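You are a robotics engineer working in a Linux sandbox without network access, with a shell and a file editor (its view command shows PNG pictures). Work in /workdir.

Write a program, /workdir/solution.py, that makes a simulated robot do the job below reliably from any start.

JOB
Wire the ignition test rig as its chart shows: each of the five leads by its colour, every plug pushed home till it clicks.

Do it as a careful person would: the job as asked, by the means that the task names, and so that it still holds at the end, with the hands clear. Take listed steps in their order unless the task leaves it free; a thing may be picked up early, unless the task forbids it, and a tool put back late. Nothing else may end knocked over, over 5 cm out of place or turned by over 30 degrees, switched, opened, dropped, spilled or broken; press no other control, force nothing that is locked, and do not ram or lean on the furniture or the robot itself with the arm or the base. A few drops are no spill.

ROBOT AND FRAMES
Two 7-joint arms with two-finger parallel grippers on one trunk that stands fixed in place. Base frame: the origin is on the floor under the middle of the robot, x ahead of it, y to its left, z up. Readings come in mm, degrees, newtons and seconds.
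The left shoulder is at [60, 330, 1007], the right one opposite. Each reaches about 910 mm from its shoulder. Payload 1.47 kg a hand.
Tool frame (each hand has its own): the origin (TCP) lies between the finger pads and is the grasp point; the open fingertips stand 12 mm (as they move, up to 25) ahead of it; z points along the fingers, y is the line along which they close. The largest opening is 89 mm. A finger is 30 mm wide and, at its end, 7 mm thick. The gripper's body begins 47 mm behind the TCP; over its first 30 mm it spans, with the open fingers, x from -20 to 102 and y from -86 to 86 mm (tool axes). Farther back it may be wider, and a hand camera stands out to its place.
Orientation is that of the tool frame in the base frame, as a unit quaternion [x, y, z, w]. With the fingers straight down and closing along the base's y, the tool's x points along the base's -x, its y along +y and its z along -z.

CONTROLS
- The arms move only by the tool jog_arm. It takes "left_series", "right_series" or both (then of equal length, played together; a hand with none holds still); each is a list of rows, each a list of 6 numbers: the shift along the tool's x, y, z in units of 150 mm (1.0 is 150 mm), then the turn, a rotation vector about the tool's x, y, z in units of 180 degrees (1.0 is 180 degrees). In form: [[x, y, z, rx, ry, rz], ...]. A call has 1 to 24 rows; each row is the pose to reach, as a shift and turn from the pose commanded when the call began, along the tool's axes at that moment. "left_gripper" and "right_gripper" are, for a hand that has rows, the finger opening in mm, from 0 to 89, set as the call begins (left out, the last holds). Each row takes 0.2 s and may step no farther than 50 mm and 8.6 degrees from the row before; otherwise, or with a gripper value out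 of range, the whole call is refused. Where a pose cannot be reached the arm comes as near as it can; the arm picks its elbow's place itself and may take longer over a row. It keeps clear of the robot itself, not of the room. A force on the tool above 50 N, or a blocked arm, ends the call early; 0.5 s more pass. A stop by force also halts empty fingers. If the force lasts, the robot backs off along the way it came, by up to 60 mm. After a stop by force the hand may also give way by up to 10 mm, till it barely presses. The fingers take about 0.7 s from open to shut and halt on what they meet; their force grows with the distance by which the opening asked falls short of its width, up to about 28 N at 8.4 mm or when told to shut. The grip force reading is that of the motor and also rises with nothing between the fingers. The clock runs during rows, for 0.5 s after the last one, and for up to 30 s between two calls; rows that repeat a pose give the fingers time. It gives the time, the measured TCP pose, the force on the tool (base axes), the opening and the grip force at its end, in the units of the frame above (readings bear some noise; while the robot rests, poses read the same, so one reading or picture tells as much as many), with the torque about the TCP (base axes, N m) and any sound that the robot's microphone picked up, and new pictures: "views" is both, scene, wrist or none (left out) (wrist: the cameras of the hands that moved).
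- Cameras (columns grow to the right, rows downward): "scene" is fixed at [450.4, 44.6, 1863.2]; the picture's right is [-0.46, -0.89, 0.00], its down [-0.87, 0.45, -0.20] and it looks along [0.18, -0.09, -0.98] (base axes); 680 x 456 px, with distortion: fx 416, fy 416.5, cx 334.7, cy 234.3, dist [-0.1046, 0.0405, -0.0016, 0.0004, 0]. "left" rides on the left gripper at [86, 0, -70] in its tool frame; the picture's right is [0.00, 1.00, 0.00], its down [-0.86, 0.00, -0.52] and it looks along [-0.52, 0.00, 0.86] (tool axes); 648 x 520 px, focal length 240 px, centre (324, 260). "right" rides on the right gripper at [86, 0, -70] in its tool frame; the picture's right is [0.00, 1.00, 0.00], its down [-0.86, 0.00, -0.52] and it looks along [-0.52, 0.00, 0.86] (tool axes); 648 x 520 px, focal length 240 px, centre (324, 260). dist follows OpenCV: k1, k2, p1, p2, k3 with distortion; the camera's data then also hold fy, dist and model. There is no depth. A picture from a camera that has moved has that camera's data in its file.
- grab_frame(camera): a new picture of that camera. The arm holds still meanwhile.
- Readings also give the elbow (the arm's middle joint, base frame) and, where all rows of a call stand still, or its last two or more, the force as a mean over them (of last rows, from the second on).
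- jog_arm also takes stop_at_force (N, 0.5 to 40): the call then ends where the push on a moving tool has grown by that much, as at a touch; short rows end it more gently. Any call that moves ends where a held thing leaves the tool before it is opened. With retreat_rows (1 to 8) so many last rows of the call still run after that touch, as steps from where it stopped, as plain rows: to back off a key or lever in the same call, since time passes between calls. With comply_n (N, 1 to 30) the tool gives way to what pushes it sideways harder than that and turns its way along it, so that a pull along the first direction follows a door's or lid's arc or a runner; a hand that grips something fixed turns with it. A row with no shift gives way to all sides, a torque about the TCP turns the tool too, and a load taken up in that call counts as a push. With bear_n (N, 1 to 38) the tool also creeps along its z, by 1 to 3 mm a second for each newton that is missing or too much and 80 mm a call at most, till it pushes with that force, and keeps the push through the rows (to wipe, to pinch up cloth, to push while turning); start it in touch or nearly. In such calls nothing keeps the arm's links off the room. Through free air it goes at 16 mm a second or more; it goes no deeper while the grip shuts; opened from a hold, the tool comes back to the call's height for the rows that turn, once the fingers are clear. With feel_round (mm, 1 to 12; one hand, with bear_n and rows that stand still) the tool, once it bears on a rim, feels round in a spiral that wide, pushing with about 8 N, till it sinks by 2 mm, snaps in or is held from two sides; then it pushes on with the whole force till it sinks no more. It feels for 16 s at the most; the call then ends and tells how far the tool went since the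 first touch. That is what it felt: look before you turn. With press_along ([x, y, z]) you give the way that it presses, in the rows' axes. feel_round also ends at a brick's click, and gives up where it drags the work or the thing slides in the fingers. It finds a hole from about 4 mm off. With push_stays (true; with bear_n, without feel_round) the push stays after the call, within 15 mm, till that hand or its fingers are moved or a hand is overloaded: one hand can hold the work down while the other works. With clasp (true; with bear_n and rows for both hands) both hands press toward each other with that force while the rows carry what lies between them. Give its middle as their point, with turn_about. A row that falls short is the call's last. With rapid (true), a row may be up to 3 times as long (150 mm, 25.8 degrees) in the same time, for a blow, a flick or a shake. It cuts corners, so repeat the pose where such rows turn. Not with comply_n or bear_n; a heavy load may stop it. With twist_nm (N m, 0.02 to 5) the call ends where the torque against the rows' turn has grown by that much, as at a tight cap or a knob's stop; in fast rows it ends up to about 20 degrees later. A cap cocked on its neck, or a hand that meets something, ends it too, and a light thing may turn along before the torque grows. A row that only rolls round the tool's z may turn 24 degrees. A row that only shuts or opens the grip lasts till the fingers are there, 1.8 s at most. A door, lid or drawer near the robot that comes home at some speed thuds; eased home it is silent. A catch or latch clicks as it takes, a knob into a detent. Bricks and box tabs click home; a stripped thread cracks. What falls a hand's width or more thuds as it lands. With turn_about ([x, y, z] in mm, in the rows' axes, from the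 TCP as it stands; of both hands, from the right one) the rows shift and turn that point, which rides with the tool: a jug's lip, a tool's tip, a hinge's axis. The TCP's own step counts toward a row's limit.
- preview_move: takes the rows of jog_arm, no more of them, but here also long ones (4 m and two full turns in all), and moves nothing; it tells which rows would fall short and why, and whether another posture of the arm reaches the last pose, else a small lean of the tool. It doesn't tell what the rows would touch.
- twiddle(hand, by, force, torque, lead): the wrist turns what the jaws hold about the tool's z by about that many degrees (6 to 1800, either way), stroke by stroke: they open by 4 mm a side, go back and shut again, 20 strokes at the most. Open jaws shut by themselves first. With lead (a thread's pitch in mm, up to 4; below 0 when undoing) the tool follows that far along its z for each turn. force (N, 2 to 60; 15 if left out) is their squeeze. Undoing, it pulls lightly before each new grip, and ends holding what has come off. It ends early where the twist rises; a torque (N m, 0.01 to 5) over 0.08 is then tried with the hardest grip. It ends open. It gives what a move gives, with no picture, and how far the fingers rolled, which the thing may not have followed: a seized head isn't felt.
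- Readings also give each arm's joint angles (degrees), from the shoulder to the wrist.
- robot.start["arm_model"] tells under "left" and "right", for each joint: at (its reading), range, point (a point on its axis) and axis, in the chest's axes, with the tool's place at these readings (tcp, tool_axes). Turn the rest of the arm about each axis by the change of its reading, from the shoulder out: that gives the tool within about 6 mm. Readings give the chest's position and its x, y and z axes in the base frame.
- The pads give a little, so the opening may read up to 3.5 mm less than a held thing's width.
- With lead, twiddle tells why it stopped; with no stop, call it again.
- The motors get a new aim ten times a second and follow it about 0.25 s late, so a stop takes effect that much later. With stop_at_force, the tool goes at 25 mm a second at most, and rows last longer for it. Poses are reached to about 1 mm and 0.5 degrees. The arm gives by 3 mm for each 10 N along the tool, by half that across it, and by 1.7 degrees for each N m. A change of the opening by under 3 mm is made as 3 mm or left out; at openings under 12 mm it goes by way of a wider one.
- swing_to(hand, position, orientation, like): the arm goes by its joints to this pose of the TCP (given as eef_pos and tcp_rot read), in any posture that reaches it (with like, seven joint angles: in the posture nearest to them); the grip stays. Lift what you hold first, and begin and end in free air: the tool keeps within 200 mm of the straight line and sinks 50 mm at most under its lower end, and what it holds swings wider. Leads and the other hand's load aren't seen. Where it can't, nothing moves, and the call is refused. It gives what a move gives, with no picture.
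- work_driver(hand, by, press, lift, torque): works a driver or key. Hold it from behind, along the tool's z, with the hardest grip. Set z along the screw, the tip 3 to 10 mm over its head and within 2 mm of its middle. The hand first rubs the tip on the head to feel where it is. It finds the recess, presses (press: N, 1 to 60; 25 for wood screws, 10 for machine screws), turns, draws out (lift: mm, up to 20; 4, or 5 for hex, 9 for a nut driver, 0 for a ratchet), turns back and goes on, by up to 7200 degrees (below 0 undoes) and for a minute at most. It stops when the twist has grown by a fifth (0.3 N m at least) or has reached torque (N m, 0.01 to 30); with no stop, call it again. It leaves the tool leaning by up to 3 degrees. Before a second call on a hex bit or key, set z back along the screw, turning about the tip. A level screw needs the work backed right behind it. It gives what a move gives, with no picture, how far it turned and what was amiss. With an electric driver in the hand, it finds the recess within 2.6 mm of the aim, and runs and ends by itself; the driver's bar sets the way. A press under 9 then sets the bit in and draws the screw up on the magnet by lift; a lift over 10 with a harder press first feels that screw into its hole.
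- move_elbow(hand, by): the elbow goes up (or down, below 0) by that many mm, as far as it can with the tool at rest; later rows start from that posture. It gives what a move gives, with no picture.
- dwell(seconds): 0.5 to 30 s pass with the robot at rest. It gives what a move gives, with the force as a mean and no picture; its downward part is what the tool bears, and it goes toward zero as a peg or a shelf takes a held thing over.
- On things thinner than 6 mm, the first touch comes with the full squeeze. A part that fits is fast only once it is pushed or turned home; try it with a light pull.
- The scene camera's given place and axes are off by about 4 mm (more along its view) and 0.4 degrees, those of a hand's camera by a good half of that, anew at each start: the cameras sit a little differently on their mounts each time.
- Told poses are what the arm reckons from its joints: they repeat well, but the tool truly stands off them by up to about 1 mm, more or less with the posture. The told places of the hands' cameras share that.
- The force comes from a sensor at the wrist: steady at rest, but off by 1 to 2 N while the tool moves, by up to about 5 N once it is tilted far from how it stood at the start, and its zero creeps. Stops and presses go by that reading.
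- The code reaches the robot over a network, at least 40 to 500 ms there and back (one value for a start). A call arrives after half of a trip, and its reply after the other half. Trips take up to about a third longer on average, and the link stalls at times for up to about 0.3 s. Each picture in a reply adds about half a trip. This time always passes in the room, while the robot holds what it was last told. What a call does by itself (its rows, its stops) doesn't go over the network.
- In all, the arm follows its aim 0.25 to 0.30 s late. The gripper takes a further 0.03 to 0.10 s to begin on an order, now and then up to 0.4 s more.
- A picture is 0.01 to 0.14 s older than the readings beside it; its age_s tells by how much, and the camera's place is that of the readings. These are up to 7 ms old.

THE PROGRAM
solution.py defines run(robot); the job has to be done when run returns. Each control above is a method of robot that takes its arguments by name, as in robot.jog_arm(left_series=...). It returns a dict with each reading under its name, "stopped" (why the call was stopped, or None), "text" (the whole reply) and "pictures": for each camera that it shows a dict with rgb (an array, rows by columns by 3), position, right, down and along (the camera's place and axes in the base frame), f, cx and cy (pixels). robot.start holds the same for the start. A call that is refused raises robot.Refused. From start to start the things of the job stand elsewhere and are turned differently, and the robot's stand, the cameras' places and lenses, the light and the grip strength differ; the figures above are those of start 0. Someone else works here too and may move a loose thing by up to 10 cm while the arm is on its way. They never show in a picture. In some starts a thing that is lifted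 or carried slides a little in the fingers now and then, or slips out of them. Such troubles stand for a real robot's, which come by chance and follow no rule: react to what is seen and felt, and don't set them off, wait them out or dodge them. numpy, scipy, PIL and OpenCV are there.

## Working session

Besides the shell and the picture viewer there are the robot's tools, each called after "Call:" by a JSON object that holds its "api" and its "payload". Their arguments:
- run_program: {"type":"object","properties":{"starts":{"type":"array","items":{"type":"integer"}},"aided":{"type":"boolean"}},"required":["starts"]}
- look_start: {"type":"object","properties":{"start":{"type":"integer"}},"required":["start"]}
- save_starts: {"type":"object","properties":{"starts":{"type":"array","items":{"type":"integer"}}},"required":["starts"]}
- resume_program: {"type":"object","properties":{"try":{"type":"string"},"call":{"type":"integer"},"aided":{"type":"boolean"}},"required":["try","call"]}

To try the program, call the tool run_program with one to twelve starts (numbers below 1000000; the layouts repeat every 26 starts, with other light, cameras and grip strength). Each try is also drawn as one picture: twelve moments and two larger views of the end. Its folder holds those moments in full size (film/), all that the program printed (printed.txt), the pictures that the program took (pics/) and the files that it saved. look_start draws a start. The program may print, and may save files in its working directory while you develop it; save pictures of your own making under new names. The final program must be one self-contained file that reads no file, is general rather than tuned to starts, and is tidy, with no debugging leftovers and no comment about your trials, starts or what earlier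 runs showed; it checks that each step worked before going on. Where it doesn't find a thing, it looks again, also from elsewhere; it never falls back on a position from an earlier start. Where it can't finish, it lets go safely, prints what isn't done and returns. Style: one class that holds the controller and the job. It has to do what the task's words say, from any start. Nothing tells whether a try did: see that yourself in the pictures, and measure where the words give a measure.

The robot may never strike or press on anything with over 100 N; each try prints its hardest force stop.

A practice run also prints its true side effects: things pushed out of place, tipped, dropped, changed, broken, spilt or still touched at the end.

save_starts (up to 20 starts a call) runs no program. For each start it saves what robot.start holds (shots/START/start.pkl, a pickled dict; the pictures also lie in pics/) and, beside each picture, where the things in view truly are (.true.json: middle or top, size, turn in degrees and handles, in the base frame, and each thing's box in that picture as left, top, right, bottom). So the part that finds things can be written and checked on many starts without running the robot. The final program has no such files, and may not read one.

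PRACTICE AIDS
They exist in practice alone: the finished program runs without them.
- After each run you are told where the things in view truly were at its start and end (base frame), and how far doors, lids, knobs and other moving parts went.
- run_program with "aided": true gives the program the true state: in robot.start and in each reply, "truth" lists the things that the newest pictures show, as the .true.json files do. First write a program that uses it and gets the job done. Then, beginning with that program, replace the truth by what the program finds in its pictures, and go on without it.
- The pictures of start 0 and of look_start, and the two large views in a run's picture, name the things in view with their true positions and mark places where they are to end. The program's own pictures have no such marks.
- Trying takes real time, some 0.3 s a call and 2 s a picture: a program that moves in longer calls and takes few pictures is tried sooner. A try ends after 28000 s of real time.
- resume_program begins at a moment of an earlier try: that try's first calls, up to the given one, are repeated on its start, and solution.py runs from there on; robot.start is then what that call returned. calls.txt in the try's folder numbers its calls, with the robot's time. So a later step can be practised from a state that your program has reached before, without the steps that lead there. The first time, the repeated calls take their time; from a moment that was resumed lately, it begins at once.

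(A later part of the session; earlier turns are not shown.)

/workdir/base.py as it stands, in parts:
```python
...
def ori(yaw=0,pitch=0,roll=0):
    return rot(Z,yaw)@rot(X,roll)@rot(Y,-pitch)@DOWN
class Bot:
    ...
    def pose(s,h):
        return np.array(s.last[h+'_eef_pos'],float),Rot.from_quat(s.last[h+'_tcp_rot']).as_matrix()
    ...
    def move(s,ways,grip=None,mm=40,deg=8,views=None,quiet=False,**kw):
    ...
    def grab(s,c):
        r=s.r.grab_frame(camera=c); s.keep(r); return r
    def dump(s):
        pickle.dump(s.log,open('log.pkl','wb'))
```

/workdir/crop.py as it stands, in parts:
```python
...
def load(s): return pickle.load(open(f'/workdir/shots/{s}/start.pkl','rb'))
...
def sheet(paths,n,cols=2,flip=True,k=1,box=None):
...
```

```bash
cd /workdir; cat > reach.py <<'E'
from base import *
from crop import load
am=load(0)['arm_model']['left']
P=np.array(am['point']); print(np.linalg.norm(np.diff(np.vstack([P,am['tcp']]),axis=0),axis=1))
def margin(p,R,side=1):
    sh=np.array([60,330*side,1007.]); w=p-247*R[:,2]-sh
    a=w@R[:,2]; r=np.sqrt(w@w-a*a)
    return 648.8-np.hypot(a,r-76)
for xr in (725,675,625):
  print('rig x',xr)
  for pitch in (0,10,15,20,25,30):
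    for roll in (0,-15,-30):
        R=ori(0,pitch,roll); row=[]
        for y in (400,300,200,100,0,-100,-200):
            row.append(margin(np.array([xr-17,y,778])-19*R[:,2],R))
        print(pitch,roll,np.round(row), R[:,2].round(2))
E
python3 reach.py | head -39
```

```text
[  0.         292.94567756  52.5        351.16397879   0.
 123.218708   149.8       ]
rig x 725
0 0 [  72.   75.   63.   36.   -3.  -54. -113.] [ 0.  0. -1.]
0 -15 [ 61.  75.  73.  56.  25. -18. -72.] [ 0.   -0.26 -0.97]
0 -30 [ 45.  68.  77.  69.  47.  10. -38.] [ 0.   -0.5  -0.87]
10 0 [117. 121. 108.  79.  37. -16. -78.] [ 0.17  0.   -0.98]
10 -15 [107. 121. 118.  99.  66.  19. -37.] [ 0.17 -0.25 -0.95]
10 -30 [ 90. 114. 122. 112.  86.  46.  -5.] [ 0.17 -0.49 -0.85]
15 0 [139. 142. 129.  99.  56.   2. -62.] [ 0.26  0.   -0.97]
15 -15 [128. 142. 139. 119.  84.  36. -22.] [ 0.26 -0.25 -0.93]
15 -30 [112. 136. 142. 131. 104.  62.   9.] [ 0.26 -0.48 -0.84]
20 0 [159. 162. 148. 118.  74.  18. -46.] [ 0.34  0.   -0.94]
20 -15 [149. 162. 158. 137. 101.  51.  -8.] [ 0.34 -0.24 -0.91]
20 -30 [133. 156. 162. 149. 120.  76.  21.] [ 0.34 -0.47 -0.81]
25 0 [177. 181. 167. 136.  90.  34. -32.] [ 0.42  0.   -0.91]
25 -15 [168. 181. 176. 154. 116.  65.   4.] [ 0.42 -0.23 -0.88]
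25 -30 [153. 175. 179. 164. 133.  88.  31.] [ 0.42 -0.45 -0.78]
30 0 [194. 197. 183. 151. 105.  47. -19.] [ 0.5   0.   -0.87]
30 -15 [185. 197. 191. 168. 129.  77.  15.] [ 0.5  -0.22 -0.84]
30 -30 [171. 192. 194. 177. 144.  97.  39.] [ 0.5  -0.43 -0.75]
rig x 675
0 0 [121. 125. 112.  83.  41. -13. -75.] [ 0.  0. -1.]
0 -15 [110. 125. 123. 105.  71.  25. -32.] [ 0.   -0.26 -0.97]
0 -30 [ 92. 118. 127. 119.  94.  55.   4.] [ 0.   -0.5  -0.87]
10 0 [167. 171. 156. 126.  81.  24. -41.] [ 0.17  0.   -0.98]
10 -15 [155. 171. 168. 147. 111.  62.   2.] [ 0.17 -0.25 -0.95]
10 -30 [138. 164. 172. 161. 133.  90.  35.] [ 0.17 -0.49 -0.85]
15 0 [188. 192. 177. 146.  99.  41. -26.] [ 0.26  0.   -0.97]
15 -15 [177. 192. 189. 167. 129.  78.  16.] [ 0.26 -0.25 -0.93]
15 -30 [159. 185. 192. 180. 150. 106.  49.] [ 0.26 -0.48 -0.84]
20 0 [208. 212. 197. 164. 117.  57. -11.] [ 0.34  0.   -0.94]
20 -15 [197. 212. 208. 185. 145.  93.  29.] [ 0.34 -0.24 -0.91]
20 -30 [180. 206. 211. 197. 165. 119.  60.] [ 0.34 -0.47 -0.81]
25 0 [227. 231. 215. 181. 133.  72.   3.] [ 0.42  0.   -0.91]
25 -15 [216. 231. 225. 201. 160. 106.  41.] [ 0.42 -0.23 -0.88]
25 -30 [200. 224. 229. 212. 178. 130.  70.] [ 0.42 -0.45 -0.78]
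30 0 [243. 247. 231. 197. 147.  86.  15.] [ 0.5   0.   -0.87]
30 -15 [233. 247. 240. 215. 172. 117.  51.] [ 0.5  -0.22 -0.84]
```

```bash
cd /workdir; cat > t2.py <<'E'
def extra(r):
    return [l for l in r['text'].split('\n') if not any(k in l for k in('eef_pos','tcp_rot','joint','elbow','chest','clock','opening','grip_force','wrist_force','torque:'))]
def run(robot):
    b=Bot(robot)
    H='left'
    def mv(p,R,**k):
        r=b.move({H:[(p,R)]},**k); e=extra(r)
        if e: print('   ',e)
        return r
    try:
        R=ori(90)
        mv([500,200,800],R,grip=13)
        for g in (13,26,40):
            mv([500,200,772],R,grip=g)
            mv([500,200,750],R,stop_at_force=3,mm=1.5)
            mv([500,200,790],R)
        R=ori(97); c=np.array([641,195,746.5]); a=-R[:,0]
        tip=c+27*a
        g=tip-a*(14+15+5)
        mv(g+[0,0,60],R,grip=28,views='wrist')
        mv(g+[0,0,22],R,views='wrist')
        mv(g+[0,0,22],R,grip=0,views='wrist')
        mv(g+[0,0,80],R,views='both')
        R=ori(0)
        S=np.array([724.4,271.2,777.8])
        at=lambda d: S+[d-34,0,22]
        b.move({H:[(at(-60)+[0,0,30],R),(at(-30),R)],'right':[([600,0,880],ori(60,20))]},views='both')
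        mv(at(-5),R,views='wrist')
        for d in range(-1,24,2):
            r=mv(at(d),R,mm=1,views='wrist' if d in(1,7,15) else None)
            if abs(r[H+'_wrist_force'][0])>30 or r['stopped']: break
        b.grab('right')
        mv(at(13),R,mm=1)
        mv(at(12),R,mm=1)
        mv(at(11),R,mm=1)
        mv(at(14),R,mm=1)
        mv(at(14),R,grip=26,views='wrist')
        mv(at(10)+[0,0,50],R,views='both')
        b.grab('right')
        b.move({'left':[([550,200,1000],ori(0,40))],'right':[([550,-200,1000],ori(0,40))]},grip=89,views='both')
    finally:
        b.dump()
E
cat base.py t2.py > solution.py
```

```text
(no output)
```

Call:
{"api": "run_program", "payload": {"starts": [0]}}

```text
start 0: the program ran to its end; ended at 49 s after 38 calls; force stops 0; side effects: none; picture: runs/004_start0/film.png
truly, at the start (base frame, mm): black lead middle [558.0, 85.0, 742.0]; black plug middle [546.0, 359.0, 746.0], turned 2.0 degrees; black plug middle [568.0, -189.0, 746.0], turned -178.0 degrees; blue lead middle [679.0, -78.0, 742.0]; blue plug middle [689.0, 170.0, 746.0], turned -3.0 degrees; blue plug middle [667.0, -326.0, 746.0], turned 177.0 degrees; red lead middle [612.0, 133.0, 742.0]; red plug middle [611.0, 359.0, 746.0], turned 0.0 degrees; red plug middle [611.0, -92.0, 746.0], turned 180.0 degrees; green lead middle [634.0, -244.0, 743.0]; green plug middle [709.0, -34.0, 746.0], turned 74.0 degrees; green plug middle [610.0, -467.0, 746.0], turned 176.0 degrees; yellow lead middle [643.0, 2.0, 743.0]; yellow plug middle [641.0, 195.0, 746.0], turned -7.0 degrees; yellow plug middle [669.0, -190.0, 746.0], turned -175.0 degrees
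truly, at the end (base frame, mm): black lead middle [558.0, 85.0, 742.0]; black plug middle [546.0, 359.0, 746.0], turned 2.0 degrees; black plug middle [568.0, -189.0, 746.0], turned -178.0 degrees; blue lead middle [679.0, -78.0, 742.0]; blue plug middle [689.0, 170.0, 746.0], turned -3.0 degrees; blue plug middle [667.0, -326.0, 746.0], turned 177.0 degrees; red lead middle [612.0, 133.0, 742.0]; red plug middle [611.0, 359.0, 746.0], turned 0.0 degrees; red plug middle [611.0, -92.0, 746.0], turned 180.0 degrees; green lead middle [617.0, -223.0, 746.0]; green plug middle [692.0, -17.0, 747.0], turned -93.0 degrees; green plug middle [594.0, -448.0, 747.0], turned -4.0 degrees; yellow lead middle [628.0, 133.0, 752.0]; yellow plug middle [711.0, 270.0, 777.0], turned 169.0 degrees; yellow plug middle [646.0, -54.0, 747.0], turned -159.0 degrees
.1, -0.02] open=12.8 g=27.7 q=[3.0, 45.2, 3.1, 79.2, -2.5, 56.4, -173.4] stop=None
t=35.8 left p=[704.8 270.3 799.3] err=[-2.6 -0.9 -0.5] rerr=[-0.1  0.6  0. ] F=[-8.2, -1.2, 2.9] T=[-0.08, 0.07, -0.04] open=12.8 g=27.7 q=[3.0, 45.9, 3.2, 78.1, -2.5, 56.7, -173.5] stop=None
    ['heard: snap']
t=36.8 left p=[705.1 270.3 799.4] err=[-4.3 -0.9 -0.4] rerr=[-0.1  0.7  0. ] F=[-10.7, -1.4, 3.4] T=[-0.04, 0.12, -0.03] open=12.8 g=27.9 q=[3.0, 46.1, 3.2, 77.7, -2.5, 57.0, -173.5] stop=None
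t=37.8 left p=[705.3 270.3 799.4] err=[-6.1 -0.9 -0.4] rerr=[-0.1  1.   0. ] F=[-17.0, -0.8, 6.0] T=[-0.06, 0.15, -0.02] open=12.8 g=28.0 q=[3.0, 46.4, 3.2, 77.1, -2.5, 57.6, -173.4] stop=None
t=38.9 left p=[705.8 270.3 798.6] err=[-7.6 -0.9 -1.2] rerr=[-0.1  1.4  0. ] F=[-20.9, -0.6, 7.2] T=[-0.05, 0.28, 0.0] open=12.8 g=28.4 q=[3.0, 47.0, 3.2, 76.1, -2.5, 58.5, -173.4] stop=None
t=41.6 left p=[705.1 270.4 798. ] err=[ 1.7 -0.8 -1.8] rerr=[-0.2  0.1  0. ] F=[5.3, -2.3, -3.6] T=[-0.06, -0.01, -0.06] open=12.8 g=27.7 q=[2.9, 45.5, 3.3, 79.0, -2.7, 55.6, -173.4] stop=None
t=42.5 left p=[705.  270.4 797.9] err=[ 2.6 -0.8 -1.9] rerr=[-0.2 -0.1 -0.1] F=[7.6, -2.8, -4.5] T=[-0.09, -0.06, -0.07] open=12.8 g=27.9 q=[2.8, 45.4, 3.3, 79.3, -2.7, 55.3, -173.4] stop=None
t=43.3 left p=[704.7 270.4 797.9] err=[ 3.3 -0.8 -1.9] rerr=[-0.1 -0.1  0. ] F=[7.8, -1.9, -4.4] T=[-0.1, -0.06, -0.06] open=12.8 g=28.2 q=[2.9, 45.3, 3.3, 79.4, -2.7, 55.2, -173.3] stop=None
t=44.5 left p=[704.7 270.4 798. ] err=[ 0.3 -0.8 -1.8] rerr=[-0.2  0.2 -0.1] F=[1.6, -2.3, -1.8] T=[-0.08, -0.01, -0.06] open=12.8 g=27.9 q=[2.8, 45.6, 3.4, 78.9, -2.7, 55.8, -173.4] stop=None
t=45.5 left p=[704.4 271.9 799.1] err=[ 0.   0.7 -0.7] rerr=[-0.2  0.2 -0.1] F=[0.0, 0.1, -0.4] T=[-0.03, -0.01, 0.01] open=25.6 g=0.2 q=[2.7, 45.4, 3.3, 79.0, -2.7, 55.8, -173.5] stop=None
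    ['left_mean force: [0.32, -0.42, -0.6]', 'right_mean force: [0.35, 0.15, -0.15]']
t=46.6 left p=[700.5 271.5 848.8] err=[ 0.1  0.3 -1. ] rerr=[-0.2  0.2 -0.1] F=[0.1, 0.2, -0.7] T=[-0.04, 0.01, 0.01] open=25.6 g=0.0 q=[2.3, 40.8, 4.0, 78.5, -2.8, 61.0, -173.4] stop=None
t=49.3 left p=[551.3 200.4 999.4] err=[ 1.3  0.4 -0.6] rerr=[-0.1  0.2 -0. ] F=[-0.2, 0.1, 0.0] T=[-0.01, 0.02, -0.01] open=88.8 g=0.0 q=[5.9, -13.5, 8.6, 141.6, -30.2, 15.0, -138.3] stop=None
t=49.3 right p=[ 549.8 -199.7  999.9] err=[-0.2  0.3 -0.1] rerr=[-0.1  0.   0.3] F=[0.6, -0.1, -0.3] T=[0.03, 0.05, 0.01] open=88.8 g=0.0 q=[91.4, -38.5, -65.5, 136.2, -79.5, 46.3, -108.1] stop=None
```

```bash
cd /workdir; cut -c1-150 runs/004_start0/printed.txt | head -42; ls runs/004_start0/pics | grep png | tr '\n' ' '
```

```text
t=3.1 left p=[499.6 200.  799.8] err=[-0.4  0.  -0.2] rerr=[-0.2 -0.2  0.2] F=[0.2, 0.1, -0.8] T=[-0.02, 0.03, 0.0] open=12.4 g=0.1 q=[31.0, 13.9, -14
t=3.9 left p=[499.7 200.1 772. ] err=[-0.3  0.1  0. ] rerr=[-0.2 -0.1  0.2] F=[-0.1, -0.1, -0.1] T=[0.01, -0.01, 0.0] open=12.4 g=0.0 q=[30.0, 17.9, -
t=5.9 left p=[500.  199.6 765.2] err=[ 0.  -0.4 15.2] rerr=[-0.2 -0.2  0. ] F=[0.0, 0.0, 0.2] T=[-0.01, -0.03, 0.0] open=12.4 g=0.1 q=[29.8, 18.9, -12
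    ["stopped in row 7 (left hand): the force on the tool changed by as much as was asked; the commanded pose now lies on the row's line, as far along
t=6.7 left p=[499.1 199.9 789.3] err=[-0.9 -0.1 -0.7] rerr=[0.2 0.3 0. ] F=[-0.1, 0.1, -0.4] T=[-0.02, -0.01, 0.0] open=12.4 g=0.1 q=[30.3, 15.5, -13.
t=8.1 left p=[499.2 200.1 771.8] err=[-0.8  0.1 -0.2] rerr=[0.  0.3 0. ] F=[-0.1, 0.1, -0.3] T=[-0.01, -0.02, 0.01] open=25.6 g=0.0 q=[29.7, 18.0, -12
t=10.0 left p=[499.8 199.8 765. ] err=[-0.2 -0.2 15. ] rerr=[0.  0.3 0. ] F=[-0.2, 0.0, 0.1] T=[0.01, 0.0, 0.0] open=25.2 g=0.0 q=[29.4, 19.1, -12.5, 
    ["stopped in row 7 (left hand): the force on the tool changed by as much as was asked; the commanded pose now lies on the row's line, as far along
t=10.8 left p=[499.7 201.1 789.4] err=[-0.3  1.1 -0.6] rerr=[ 0.3 -0.3  0. ] F=[-0.3, 0.3, -0.5] T=[-0.04, -0.04, 0.0] open=25.6 g=0.2 q=[30.1, 15.3, 
t=12.2 left p=[499.6 200.3 772.3] err=[-0.4  0.3  0.3] rerr=[ 0.3 -0.3  0. ] F=[0.1, 0.0, -0.3] T=[-0.01, 0.01, 0.01] open=39.7 g=0.0 q=[29.6, 17.8, -
t=14.2 left p=[500.  200.3 764.3] err=[ 0.   0.3 14.3] rerr=[ 0.3 -0.3  0. ] F=[0.0, 0.1, 0.2] T=[-0.01, -0.03, 0.01] open=39.3 g=0.0 q=[29.2, 19.0, -
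    ["stopped in row 7 (left hand): the force on the tool changed by as much as was asked; the commanded pose now lies on the row's line, as far along
t=15.2 left p=[500.2 199.6 789.9] err=[ 0.2 -0.4 -0.1] rerr=[-0.2 -0.1  0. ] F=[0.0, 0.2, -0.2] T=[-0.03, 0.0, 0.01] open=39.7 g=0.1 q=[29.2, 15.3, -1
t=16.6 left p=[641.7 188.2 805.6] err=[-0.2  0.1 -0.9] rerr=[-0.1  0.4  0.1] F=[-0.4, 0.0, 0.0] T=[-0.01, -0.06, 0.01] open=28.3 g=0.0 q=[23.2, 36.1, 
t=17.6 left p=[641.5 187.6 767.3] err=[-0.4 -0.5 -1.2] rerr=[-0.2  0.3  0.1] F=[-0.3, -0.5, -0.4] T=[0.05, -0.03, 0.01] open=28.3 g=0.0 q=[23.7, 39.9,
t=18.7 left p=[641.7 188.5 768.3] err=[-0.2  0.4 -0.2] rerr=[-0.   0.2  0.2] F=[-0.1, 0.0, -0.3] T=[0.0, -0.02, 0.0] open=12.8 g=27.8 q=[23.7, 39.8, -
    ['left_mean force: [-0.23, 0.13, -0.22]', 'right_mean force: [0.1, -0.12, 0.0]']
t=19.9 left p=[642.3 188.5 826.3] err=[ 0.4  0.4 -0.2] rerr=[-0.   0.3  0.2] F=[0.1, -0.1, -0.3] T=[-0.01, -0.01, 0.0] open=12.8 g=27.9 q=[23.9, 34.3,
t=23.8 left p=[661.3 271.2 798.8] err=[ 0.9  0.  -1. ] rerr=[0.  0.2 0.1] F=[0.4, 0.0, -0.4] T=[-0.01, 0.04, 0.01] open=12.8 g=28.2 q=[3.3, 36.9, 2.8,
t=23.8 right p=[5.996e+02 1.000e-01 8.801e+02] err=[-0.4  0.1  0.1] rerr=[-0.1  0.  -0.2] F=[0.0, 0.1, 0.1] T=[-0.01, 0.02, -0.02] open=88.8 g=0.0 q=[
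t=24.8 left p=[686.1 271.5 798.8] err=[ 0.7  0.3 -1. ] rerr=[0.  0.2 0.1] F=[-0.2, -0.2, -0.8] T=[0.01, -0.03, 0.0] open=12.8 g=28.4 q=[3.1, 41.7, 2.9
t=26.4 left p=[689.4 271.7 799.1] err=[ 0.   0.5 -0.7] rerr=[0.  0.2 0.1] F=[0.2, 0.2, -0.2] T=[-0.04, 0.03, 0.0] open=12.8 g=27.8 q=[3.1, 42.3, 2.9, 
t=27.5 left p=[691.7 270.8 798.9] err=[ 0.3 -0.4 -0.9] rerr=[0.  0.2 0.1] F=[-0.3, 0.2, -0.4] T=[-0.05, -0.06, 0.0] open=12.8 g=28.1 q=[3.1, 42.8, 2.9
t=28.5 left p=[692.9 270.2 799. ] err=[-0.5 -1.  -0.8] rerr=[-0.1  0.2  0. ] F=[-1.6, -1.4, 0.6] T=[-0.06, 0.01, -0.05] open=12.8 g=27.7 q=[3.1, 43.0,
t=29.6 left p=[694.4 270.4 799.2] err=[-1.  -0.8 -0.6] rerr=[-0.1  0.3 -0.1] F=[-3.1, -2.0, 1.1] T=[-0.03, 0.04, -0.06] open=12.8 g=28.2 q=[3.0, 43.4,
t=30.6 left p=[695.5 270.4 799.4] err=[-1.9 -0.8 -0.4] rerr=[-0.1  0.5  0. ] F=[-5.6, -1.2, 1.4] T=[-0.08, 0.04, -0.04] open=12.8 g=27.8 q=[3.0, 43.8,
t=31.7 left p=[698.2 270.2 799.3] err=[-1.2 -1.  -0.5] rerr=[-0.1  0.3 -0.1] F=[-3.8, -1.7, 0.3] T=[-0.07, 0.04, -0.06] open=12.8 g=28.1 q=[3.0, 44.3,
t=32.7 left p=[699.2 270.4 799.2] err=[-2.2 -0.8 -0.6] rerr=[-0.1  0.5  0. ] F=[-7.0, -1.3, 1.9] T=[-0.05, 0.04, -0.03] open=12.8 g=28.2 q=[3.0, 44.6,
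t=33.7 left p=[699.9 270.4 799.3] err=[-3.5 -0.8 -0.5] rerr=[-0.1  0.6  0. ] F=[-9.6, -1.4, 3.0] T=[-0.07, 0.06, -0.04] open=12.8 g=27.9 q=[3.0, 44.9,
t=34.7 left p=[700.8 270.3 799.3] err=[-4.6 -0.9 -0.5] rerr=[-0.1  0.8  0. ] F=[-13.5, -0.7, 5.9] T=[-0.04, 0.1, -0.02] open=12.8 g=27.7 q=[3.0, 45.2,
t=35.8 left p=[704.8 270.3 799.3] err=[-2.6 -0.9 -0.5] rerr=[-0.1  0.6  0. ] F=[-8.2, -1.2, 2.9] T=[-0.08, 0.07, -0.04] open=12.8 g=27.7 q=[3.0, 45.9,
    ['heard: snap']
t=36.8 left p=[705.1 270.3 799.4] err=[-4.3 -0.9 -0.4] rerr=[-0.1  0.7  0. ] F=[-10.7, -1.4, 3.4] T=[-0.04, 0.12, -0.03] open=12.8 g=27.9 q=[3.0, 46.1
t=37.8 left p=[705.3 270.3 799.4] err=[-6.1 -0.9 -0.4] rerr=[-0.1  1.   0. ] F=[-17.0, -0.8, 6.0] T=[-0.06, 0.15, -0.02] open=12.8 g=28.0 q=[3.0, 46.4
t=38.9 left p=[705.8 270.3 798.6] err=[-7.6 -0.9 -1.2] rerr=[-0.1  1.4  0. ] F=[-20.9, -0.6, 7.2] T=[-0.05, 0.28, 0.0] open=12.8 g=28.4 q=[3.0, 47.0, 
t=41.6 left p=[705.1 270.4 798. ] err=[ 1.7 -0.8 -1.8] rerr=[-0.2  0.1  0. ] F=[5.3, -2.3, -3.6] T=[-0.06, -0.01, -0.06] open=12.8 g=27.7 q=[2.9, 45.5
t=42.5 left p=[705.  270.4 797.9] err=[ 2.6 -0.8 -1.9] rerr=[-0.2 -0.1 -0.1] F=[7.6, -2.8, -4.5] T=[-0.09, -0.06, -0.07] open=12.8 g=27.9 q=[2.8, 45.4
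t=43.3 left p=[704.7 270.4 797.9] err=[ 3.3 -0.8 -1.9] rerr=[-0.1 -0.1  0. ] F=[7.8, -1.9, -4.4] T=[-0.1, -0.06, -0.06] open=12.8 g=28.2 q=[2.9, 45.3,
t=44.5 left p=[704.7 270.4 798. ] err=[ 0.3 -0.8 -1.8] rerr=[-0.2  0.2 -0.1] F=[1.6, -2.3, -1.8] T=[-0.08, -0.01, -0.06] open=12.8 g=27.9 q=[2.8, 45.6
t=45.5 left p=[704.4 271.9 799.1] err=[ 0.   0.7 -0.7] rerr=[-0.2  0.2 -0.1] F=[0.0, 0.1, -0.4] T=[-0.03, -0.01, 0.01] open=25.6 g=0.2 q=[2.7, 45.4, 3
    ['left_mean force: [0.32, -0.42, -0.6]', 'right_mean force: [0.35, 0.15, -0.15]']
t=46.6 left p=[700.5 271.5 848.8] err=[ 0.1  0.3 -1. ] rerr=[-0.2  0.2 -0.1] F=[0.1, 0.2, -0.7] T=[-0.04, 0.01, 0.01] open=25.6 g=0.0 q=[2.3, 40.8, 4.
000_left.png 000_right.png 000_scene.png 013_left.png 014_left.png 016_left.png 017_left.png 017_scene.png 018_left.png 018_right.png 018_scene.png 019_left.png 021_left.png 025_left.png 029_left.png 035_right.png 041_left.png 042_left.png 042_scene.png 043_right.png 044_left.png 044_right.png 044_scene.png 
```

```bash
cd /workdir; grep -m1 "stopped in row" runs/004_start0/printed.txt; python3 -c "
from crop import *
D='runs/004_start0/pics/'
sheet([D+x+'.png' for x in '017_left 018_left 019_left 025_left 035_right 044_left'.split()],'a')
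sheet([D+x+'.png' for x in '017_left 018_left 019_left 021_left 025_left 029_left'.split()],'b',cols=3,k=3.5,box=(260,110,390,290))
"
```

```text
t=5.9 left p=[500.  199.6 765.2] err=[ 0.  -0.4 15.2] rerr=[-0.2 -0.2  0. ] F=[0.0, 0.0, 0.2] T=[-0.01, -0.03, 0.0] open=12.4 g=0.1 q=[29.8, 18.9, -12.8, 131.2, 8.4, 30.4, -79.6] stop=stopped in row 7 (left hand): the force on the tool changed by as much as was asked; the commanded pose now lies on the row's line, as far along as the tool got
```

View /workdir/v/a.png

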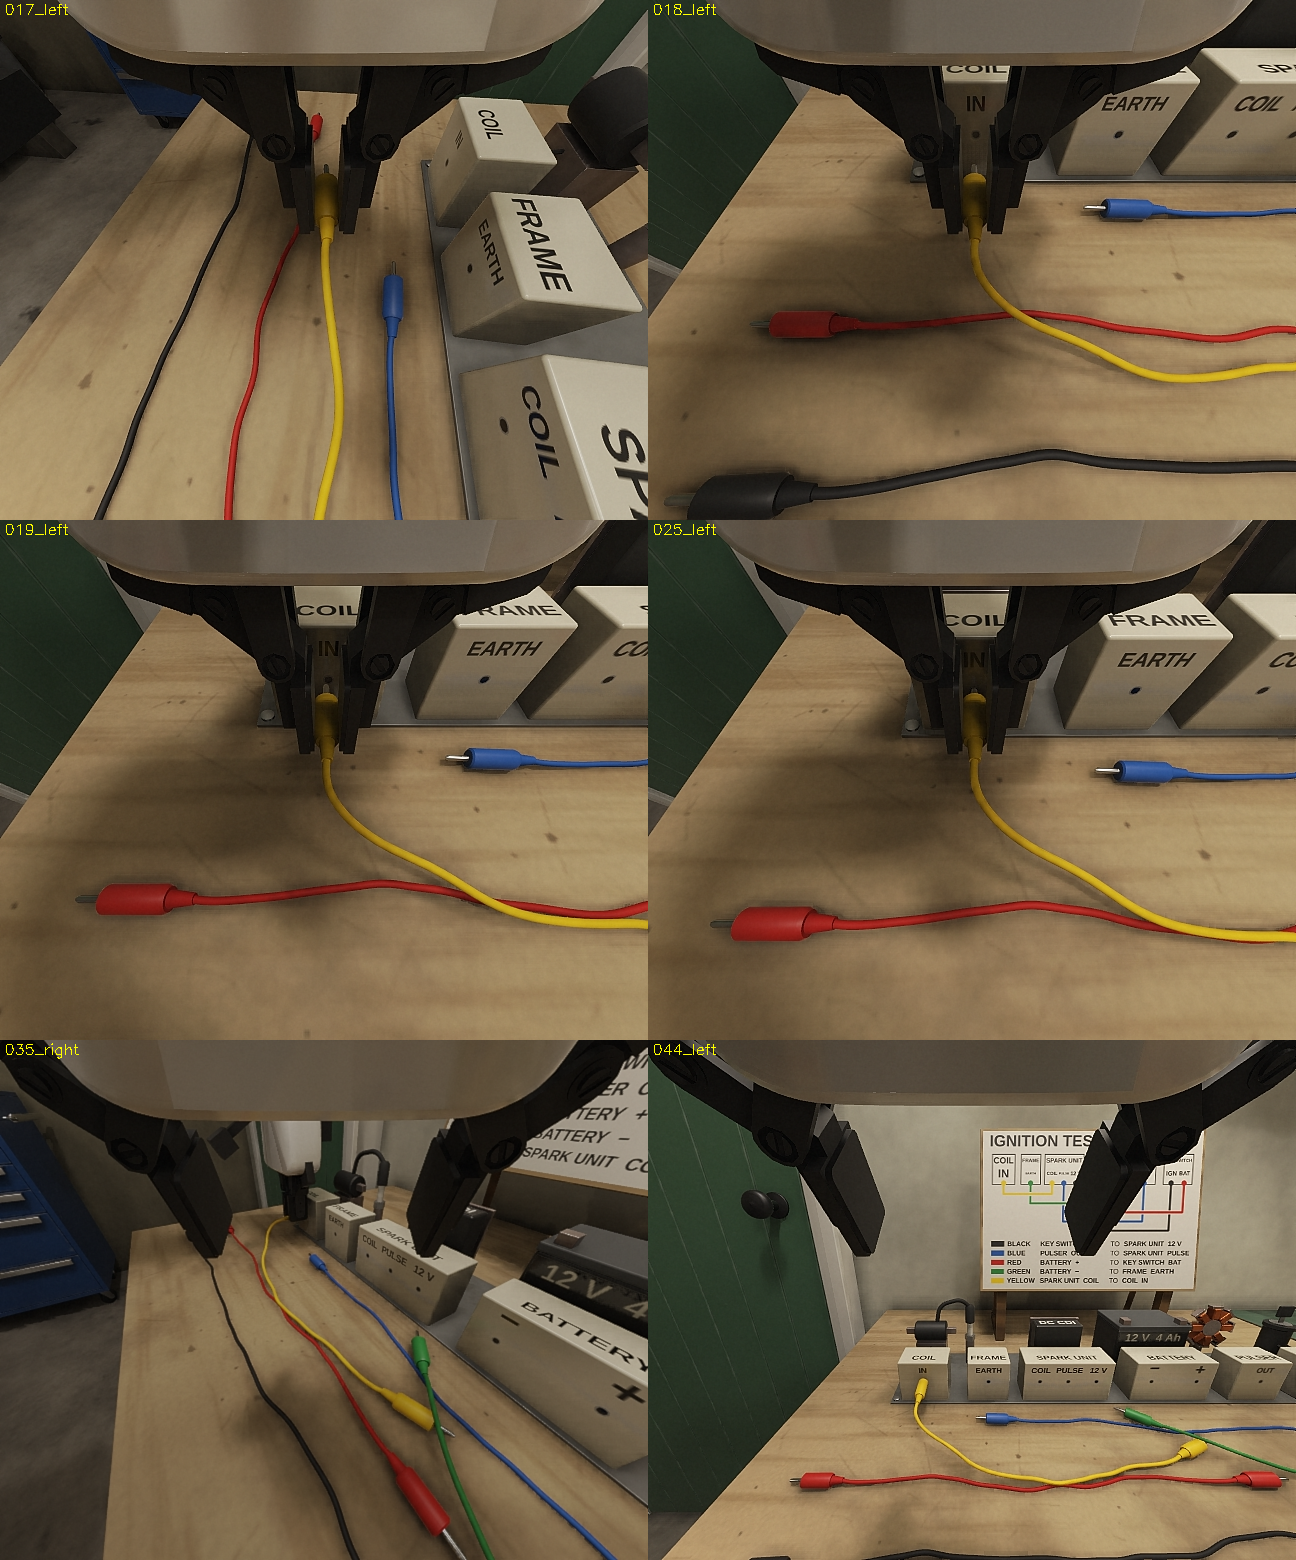

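View /workdir/v/b.png

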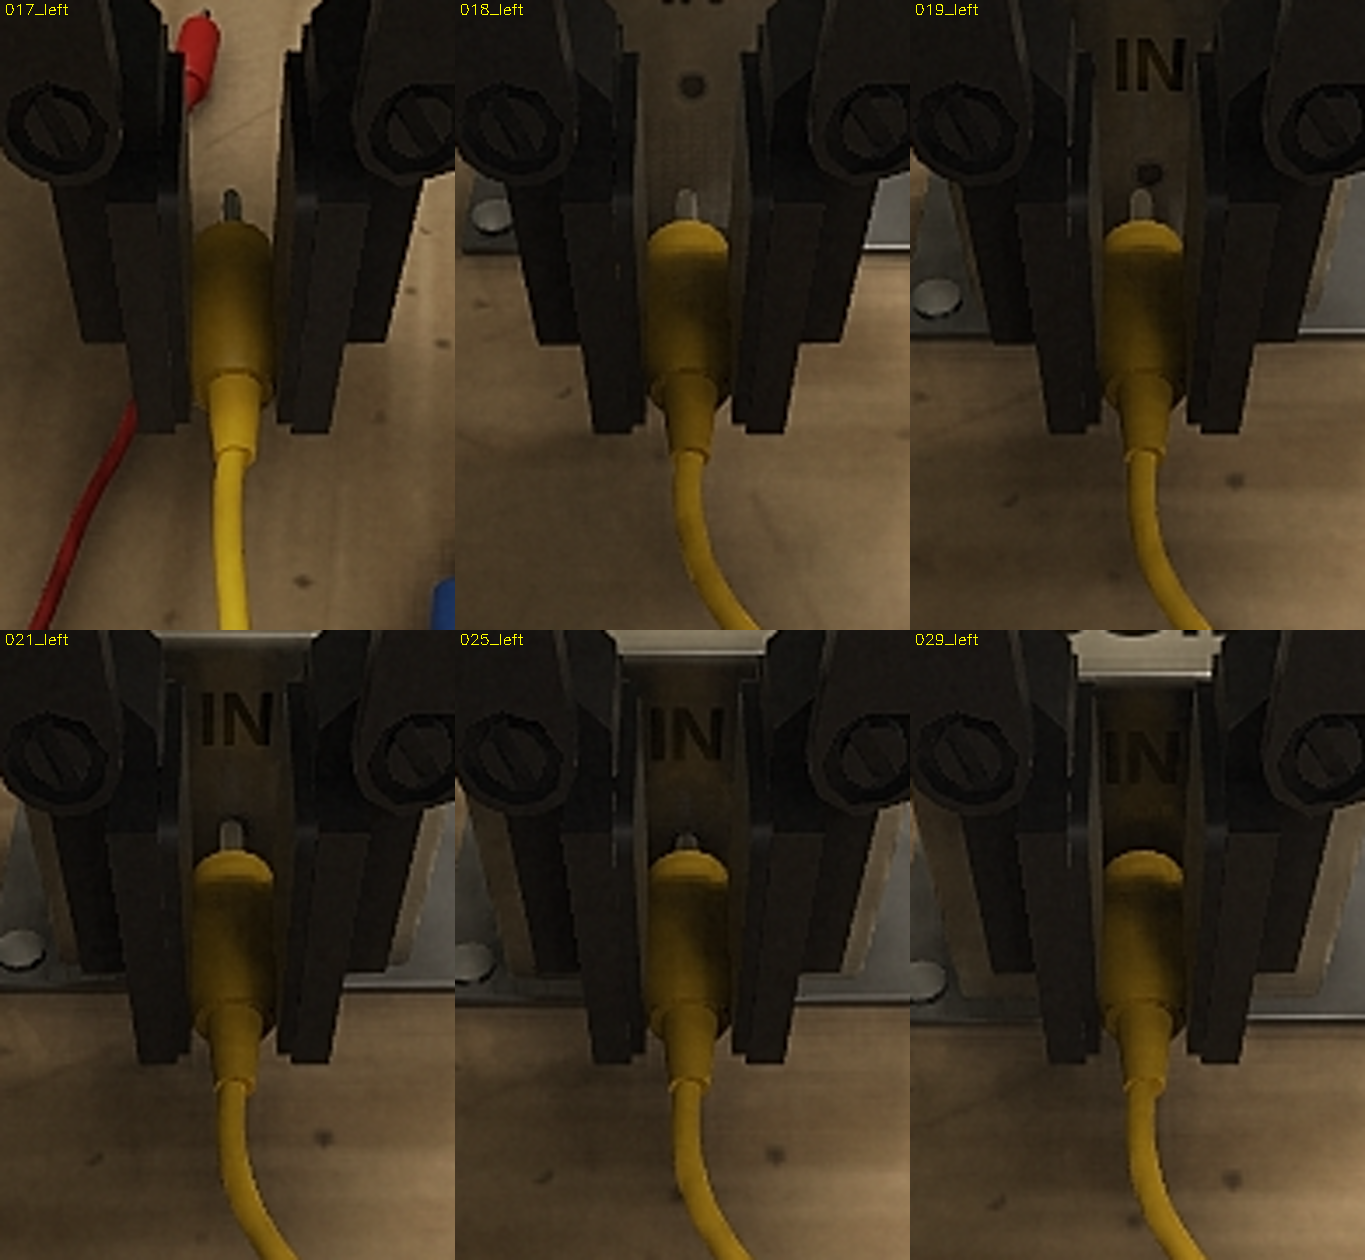

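```bash
cd /workdir; cat > t3.py <<'E'
def extra(r):
    return [l[:260] for l in r['text'].split('\n') if not any(k in l for k in('eef_pos','tcp_rot','joint','elbow','chest','clock','opening','grip_force','wrist_force','torque:','mean force','as much as was asked'))]
def run(robot):
    b=Bot(robot)
    H='left'
    def mv(p,R,show=True,**k):
        r=b.move({H:[(p,R)]},quiet=True,**k); e=extra(r)
        q,Q=b.pose(H)
        if show: print('   t',r['clock'],'d',np.round(q+Q@off-S,1),'F',r[H+'_wrist_force'],'op',r[H+'_opening'],'stop',bool(r['stopped']),e)
        return r
    off=np.array([-34,0,20.5]); S=np.array([724.8,179.0-.8,777.5])
    try:
        R=ori(92); c=np.array([546,359,746.5]); a=-R[:,0]
        tip=c+27*a
        g=tip-R@off
        mv(g+[0,0,70],R,grip=28,views='wrist')
        mv(g,R)
        mv(g,R,grip=0,views='wrist')
        mv(g+[0,0,80],R,views='wrist')
        def at(d,dy,dz,R): return S+[d,dy,dz]-R@off
        R=ori(0)
        b.move({H:[(at(-70,0,30,R),R),(at(-25,0,0,R),R)]},views='wrist')
        for dy,dz,yaw,pit,roll in [(0,0,0,0,0),(1.5,0,0,0,0),(0,2,0,0,0),(0,-2,0,0,0),(-2.5,0,0,0,0),(0,3.2,0,0,0),(2.5,-2.5,0,0,0),(0,0,0,6,0),(0,0,0,-6,0),(0,0,6,0,0),(0,0,0,12,0),(0,0,0,0,-30)]:
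            print('trial',dy,dz,yaw,pit,roll)
            R=ori(yaw,pit,roll)
            mv(at(-12,dy,dz,R),R,show=False)
            mv(at(-5,dy,dz,R),R,views='wrist')
            mv(at(14,dy,dz,R),R,mm=1.5,stop_at_force=8)
            q,Q=b.pose(H); d=(q+Q@off-S)[0]
            if d<4:
                mv(b.cmd[H][0],R,views='wrist',show=False)
                r=b.move({H:[b.cmd[H]]*2},bear_n=10,feel_round=5,press_along=[-1,0,0],quiet=True); q,Q=b.pose(H)
                print('   feel',r['clock'],np.round(q+Q@off-S,1),r[H+'_wrist_force'],extra(r))
            q,Q=b.pose(H)
            mv(b.cmd[H][0]+[18,0,0],R,mm=1.5,stop_at_force=22,views='wrist')
            q,Q=b.pose(H)
            mv(q+[-3,0,0],R,mm=1.5)
            mv(q+[-6,0,0],R,mm=1.5)
            mv(q+[-24,0,0],R,mm=3)
    finally:
        b.dump()
E
cat base.py t3.py > solution.py
```

```text
(no output)
```

Call:
{"api": "run_program", "payload": {"starts": [0]}}

```text
start 0: the program ran to its end; ended at 195 s after 101 calls; force stops 0; side effects: black lead a is still touched; picture: runs/005_start0/film.png
truly, at the start (base frame, mm): black lead middle [558.0, 85.0, 742.0]; black plug middle [546.0, 359.0, 746.0], turned 2.0 degrees; black plug middle [568.0, -189.0, 746.0], turned -178.0 degrees; blue lead middle [679.0, -78.0, 742.0]; blue plug middle [689.0, 170.0, 746.0], turned -3.0 degrees; blue plug middle [667.0, -326.0, 746.0], turned 177.0 degrees; red lead middle [612.0, 133.0, 742.0]; red plug middle [611.0, 359.0, 746.0], turned 0.0 degrees; red plug middle [611.0, -92.0, 746.0], turned 180.0 degrees; green lead middle [634.0, -244.0, 743.0]; green plug middle [709.0, -34.0, 746.0], turned 74.0 degrees; green plug middle [610.0, -467.0, 746.0], turned 176.0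 degrees; yellow lead middle [643.0, 2.0, 743.0]; yellow plug middle [641.0, 195.0, 746.0], turned -7.0 degrees; yellow plug middle [669.0, -190.0, 746.0], turned -175.0 degrees
truly, at the end (base frame, mm): black lead middle [538.0, 41.0, 751.0]; black plug middle [682.0, 179.0, 780.0], turned 79.0 degrees; black plug middle [567.0, -204.0, 747.0], turned -171.0 degrees; blue lead middle [679.0, -78.0, 742.0]; blue plug middle [689.0, 170.0, 746.0], turned -3.0 degrees; blue plug middle [667.0, -326.0, 746.0], turned 177.0 degrees; red lead middle [612.0, 133.0, 742.0]; red plug middle [611.0, 359.0, 746.0], turned 0.0 degrees; red plug middle [611.0, -92.0, 746.0], turned 180.0 degrees; green lead middle [634.0, -244.0, 743.0]; green plug middle [709.0, -34.0, 746.0], turned 74.0 degrees; green plug middle [610.0, -467.0, 746.0], turned 176.0 degrees; yellow lead middle [643.0, 2.0, 743.0]; yellow plug middle [641.0, 195.0, 746.0], turned -7.0 degrees; yellow plug middle [669.0, -190.0, 746.0], turned -175.0 degrees
] op 12.8 stop False []
   t 119.6 d [ 4.6 -0.  -1.7] F [-1.2, 0.1, -2.4] op 12.8 stop True []
   t 122.0 d [ 7.9 -0.1 -1.6] F [-1.1, 0.6, -2.0] op 12.8 stop True []
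   t 123.1 d [ 7.8 -0.  -1. ] F [6.5, -0.8, -5.8] op 12.8 stop False []
   t 124.2 d [ 7.5  0.1 -0.3] F [12.0, -1.7, -6.9] op 12.8 stop False []
   t 126.0 d [-16.   -0.2   0. ] F [-0.3, 0.3, -0.3] op 12.8 stop False []
trial 0 0 0 -6 0
   t 127.8 d [-4.5 -0.1  1.5] F [0.1, 0.1, -0.4] op 12.8 stop False []
   t 130.8 d [ 6.4 -0.1 -1.1] F [1.2, -0.5, -3.2] op 12.8 stop True []
   t 133.2 d [ 8.   0.1 -1.2] F [-0.3, 0.2, -3.7] op 12.8 stop True []
   t 134.3 d [ 7.9  0.1 -1.2] F [8.3, -1.1, -9.2] op 12.8 stop False []
   t 135.3 d [2.5 0.1 0.8] F [-1.0, 0.2, -4.1] op 12.8 stop False []
   t 137.1 d [-15.4  -0.    1.2] F [-0.1, 0.4, -0.1] op 12.8 stop False []
trial 0 0 6 0 0
   t 138.9 d [-4.7  0.5  2.8] F [-0.2, 0.2, 0.2] op 12.8 stop False []
   t 141.8 d [5.5 0.2 0.1] F [0.1, 0.3, -3.0] op 12.8 stop True []
   t 144.2 d [ 8.2  0.7 -0.3] F [-0.1, 0.5, -3.8] op 12.8 stop True []
   t 145.3 d [ 8.2  0.8 -0.1] F [8.6, -1.2, -8.9] op 12.8 stop False []
   t 146.3 d [3.8 0.3 0.5] F [-1.3, -0.7, -3.6] op 12.8 stop False []
   t 148.1 d [-14.8   0.6   2.8] F [0.1, 0.4, -0.5] op 12.8 stop False []
trial 0 0 0 12 0
   t 149.9 d [-4.3 -0.2  3. ] F [-0.1, 0.2, -0.2] op 12.8 stop False []
   t 152.6 d [3.9 0.2 0.7] F [-0.5, 0.6, -2.5] op 12.8 stop True []
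   feel 170.8 [3.4 0.2 1.3] [-4.2, -0.5, -12.5] ['the left tool went since the first touch: [-0.3, 1.6, 1.1]']
   t 173.4 d [8.  0.1 1.7] F [-0.1, -0.2, -1.9] op 12.8 stop True []
   t 174.5 d [7.7 0.  2. ] F [8.8, -1.7, -4.1] op 12.8 stop False []
   t 175.6 d [ 7.7 -0.1  2.1] F [13.9, -2.6, -5.5] op 12.8 stop False []
   t 177.4 d [-16.6   0.3   2.3] F [-0.1, 0.3, -0.3] op 12.8 stop False []
trial 0 0 0 0 -30
   t 180.0 d [-5.4  0.4 -0.9] F [0.2, 0.4, -0.1] op 12.8 stop False []
   t 182.3 d [ 2.2  0.5 -0.1] F [-0.7, 1.1, 0.6] op 12.8 stop True []
   feel 188.8 [6.9 1.2 1.5] [-0.5, 0.8, -0.8] ['the left tool went since the first touch: [5.1, 0.9, 4.1]', 'stopped in row 2 (left hand): it sank and bears again, or is held from two sides; the commanded pose is now the measured one']
   t 190.9 d [8.  0.8 1.2] F [-1.2, 0.3, -1.3] op 12.8 stop True []
   t 192.1 d [7.9 1.2 1.5] F [3.3, 0.0, -3.0] op 12.8 stop False []
   t 193.2 d [3.4 1.3 2.4] F [-0.4, 0.9, -0.3] op 12.8 stop False []
   t 195.0 d [-14.5   1.5   2.1] F [0.1, 0.6, 0.1] op 12.8 stop False []
```

```bash
cd /workdir; cut -c1-250 runs/005_start0/printed.txt | head -62; ls runs/005_start0/pics | grep png | tr '\n' ' '
```

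```text
   t 3.1 d [-180.1  208.2   38.9] F [0.1, 0.1, -0.5] op 27.5 stop False []
   t 4.2 d [-179.2  207.6  -30.5] F [0.0, 0.1, 0.3] op 27.5 stop False []
   t 5.2 d [-179.8  207.9  -31.2] F [-0.2, 0.1, -0.1] op 12.8 stop False []
   t 6.3 d [-180.9  207.6   48.6] F [0.1, 0.3, -0.8] op 12.8 stop False []
t=9.9 left p=[665.5 177.4 797.9] err=[-0.3 -0.8 -0.1] rerr=[ 0.2 -0.1  0. ] F=[-0.1, 0.0, -0.5] T=[0.0, -0.01, 0.0] open=12.8 g=28.4 q=[17.5, 40.8, -4.2, 87.3, 3.3, 52.0, -167.7] stop=None
trial 0 0 0 0 0
   t 11.6 d [-5.5  0.1 -0.5] F [-0.1, 0.2, -0.3] op 12.8 stop False []
   t 14.8 d [ 8.5  0.1 -0.3] F [0.6, -0.4, -1.0] op 12.8 stop True []
   t 17.6 d [14.2  0.1 -1.3] F [-0.4, 0.4, -0.9] op 12.8 stop True ['heard: snap']
   t 18.9 d [13.6 -0.1 -1. ] F [5.6, -0.7, -5.2] op 12.8 stop False []
   t 19.9 d [11.6 -0.  -1.1] F [7.7, -0.9, -6.2] op 12.8 stop False []
   t 21.8 d [-8.8 -0.   0.4] F [-0.1, 0.2, -0.3] op 12.8 stop False ['heard: pop']
trial 1.5 0 0 0 0
   t 23.4 d [-4.   0.8  2.2] F [0.0, -0.1, 0.0] op 12.8 stop False []
   t 26.7 d [ 8.8 -0.  -1.3] F [1.3, -0.2, -2.8] op 12.8 stop True []
   t 29.6 d [14.6  0.  -1.3] F [-0.7, -1.4, -3.7] op 12.8 stop True ['heard: snap']
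   t 30.7 d [14.2  0.4 -1.2] F [7.0, -3.7, -7.9] op 12.8 stop False []
   t 31.7 d [11.8  0.2 -0.9] F [7.7, -3.6, -7.7] op 12.8 stop False []
   t 33.5 d [-9.1  1.9  1.6] F [-0.4, 0.0, -0.2] op 12.8 stop False ['heard: pop']
trial 0 2 0 0 0
   t 35.2 d [-4.1  1.1  4.6] F [0.0, 0.0, -0.1] op 12.8 stop False []
   t 37.1 d [0.4 1.3 3.5] F [-0.6, 0.1, -0.4] op 12.8 stop True []
   feel 44.1 [ 9.4  0.  -1.2] [-1.3, 0.0, -0.3] ['the left tool went since the first touch: [9.8, 0.0, -3.4]', 'stopped in row 2 (left hand): it sank and bears again, or is held from two sides; the commanded pose is now the measured one']
   t 46.8 d [15.  -0.1 -2.4] F [0.2, 0.1, -1.1] op 12.8 stop True ['heard: snap']
   t 47.9 d [14.8  0.1 -2.1] F [7.2, -1.7, -4.4] op 12.8 stop False []
   t 48.9 d [13.2 -0.1 -2.1] F [9.1, -1.8, -4.9] op 12.8 stop False []
   t 50.8 d [-8.7  0.1 -0.5] F [-0.2, 0.1, -0.2] op 12.8 stop False ['heard: pop']
trial 0 -2 0 0 0
   t 52.4 d [-5.6 -0.2 -2.3] F [-0.1, 0.1, -0.7] op 12.8 stop False []
   t 55.6 d [ 9.   0.4 -2.3] F [0.2, 0.0, -0.5] op 12.8 stop True []
   t 57.8 d [13.2  0.  -2.3] F [3.6, -0.1, -1.7] op 12.8 stop True []
   t 58.9 d [13.1  0.1 -1.7] F [11.1, -1.2, -5.0] op 12.8 stop False []
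   t 59.9 d [ 7.4  0.1 -1.8] F [2.6, -0.2, -0.7] op 12.8 stop False []
   t 61.8 d [-11.9   0.   -1.7] F [-0.2, 0.2, -0.2] op 12.8 stop False []
trial -2.5 0 0 0 0
   t 63.4 d [-6.8 -3.   0.8] F [-0.2, 0.1, -0.2] op 12.8 stop False []
   t 65.8 d [ 1.2 -2.8  0. ] F [-1.1, 0.4, 0.2] op 12.8 stop True []
   feel 72.8 [10.3  0.  -1.9] [-1.1, 0.2, -0.4] ['the left tool went since the first touch: [10.2, 2.7, 0.0]', 'stopped in row 2 (left hand): it sank and bears again, or is held from two sides; the commanded pose is now the measured one']
   t 75.3 d [15.3  0.1 -2.4] F [-2.2, 0.6, -0.5] op 12.8 stop True ['heard: snap']
   t 76.4 d [15.1  0.1 -1.9] F [5.2, -0.2, -5.6] op 12.8 stop False []
   t 77.4 d [13.4  0.2 -1.7] F [7.8, -0.7, -6.7] op 12.8 stop False []
   t 79.2 d [-7.8 -0.1 -0.2] F [0.0, 0.2, 0.2] op 12.8 stop False ['heard: pop']
trial 0 3.2 0 0 0
   t 80.8 d [-4.5  0.1  4.4] F [-0.4, 0.4, -0.3] op 12.8 stop False []
   t 83.0 d [1.  0.1 3.4] F [-0.7, 0.4, -0.5] op 12.8 stop True []
   feel 91.6 [10.2  0.3 -1.6] [-0.8, 0.4, 0.1] ['the left tool went since the first touch: [9.4, 1.0, -4.3]', 'stopped in row 2 (left hand): it sank and bears again, or is held from two sides; the commanded pose is now the measured one']
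   t 94.1 d [15.4  0.1 -2.1] F [-1.1, 0.3, -0.2] op 12.8 stop True ['heard: snap']
   t 95.2 d [15.1  0.1 -1.9] F [6.2, -2.1, -4.8] op 12.8 stop False []
   t 96.2 d [14.2  0.  -1.9] F [8.7, -2.3, -5.6] op 12.8 stop False []
   t 98.0 d [-7.9  1.2 -0.9] F [0.0, 0.3, -0.2] op 12.8 stop False ['heard: pop']
trial 2.5 -2.5 0 0 0
   t 99.6 d [-4.1  3.2 -1.6] F [0.0, 0.3, -0.4] op 12.8 stop False []
   t 101.9 d [ 1.4  2.7 -2.8] F [-0.8, 0.3, 0.0] op 12.8 stop True []
   feel 107.0 [10.3  0.1 -2.1] [-1.6, 0.1, 0.3] ['the left tool went since the first touch: [9.3, -2.4, 1.0]', 'stopped in row 2 (left hand): it sank and bears again, or is held from two sides; the commanded pose is now the measured one']
   t 109.7 d [15.3  0.2 -2. ] F [-1.7, -0.9, 0.0] op 12.8 stop True ['heard: snap']
   t 110.8 d [15.1 -0.  -1.8] F [5.9, -2.6, -4.2] op 12.8 stop False []
   t 111.8 d [13.8  0.1 -1.7] F [9.0, -3.0, -5.4] op 12.8 stop False []
   t 113.8 d [-7.8  1.  -1.3] F [0.1, 0.4, -0.1] op 12.8 stop False ['heard: pop']
trial 0 0 0 6 0
   t 116.9 d [-3.3  0.4  0.5] F [-0.1, 0.5, -0.3] op 12.8 stop False []
   t 119.6 d [ 4.6 -0.  -1.7] F [-1.2, 0.1, -2.4] op 12.8 stop True []
   t 122.0 d [ 7.9 -0.1 -1.6] F [-1.1, 0.6, -2.0] op 12.8 stop True []
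000_left.png 000_right.png 000_scene.png 001_left.png 003_left.png 005_left.png 006_left.png 009_left.png 011_left.png 017_left.png 020_left.png 026_left.png 029_left.png 032_left.png 038_left.png 040_left.png 046_left.png 049_left.png 052_left.png 058_left.png 060_left.png 063_left.png 069_left.png 071_left.png 074_left.png 080_left.png 082_left.png 088_left.png 091_left.png 097_left.png 099_left.png 105_left.png 107_left.png 110_left.png 115_left.png 118_left.png 120_left.png 
```

```bash
cd /workdir; python3 -c "
from crop import *
import crop
D='runs/005_start0/pics/'
o=crop.rd
crop.rd=lambda p:(255*(o(p)/255.)**0.55).astype(np.uint8)
sheet([D+x+'_left.png' for x in '001 003 005 006 009 011 082 105 115'.split()],'b',cols=3,k=3.2,box=(255,125,395,285))
"
```

```text
(no output)
```

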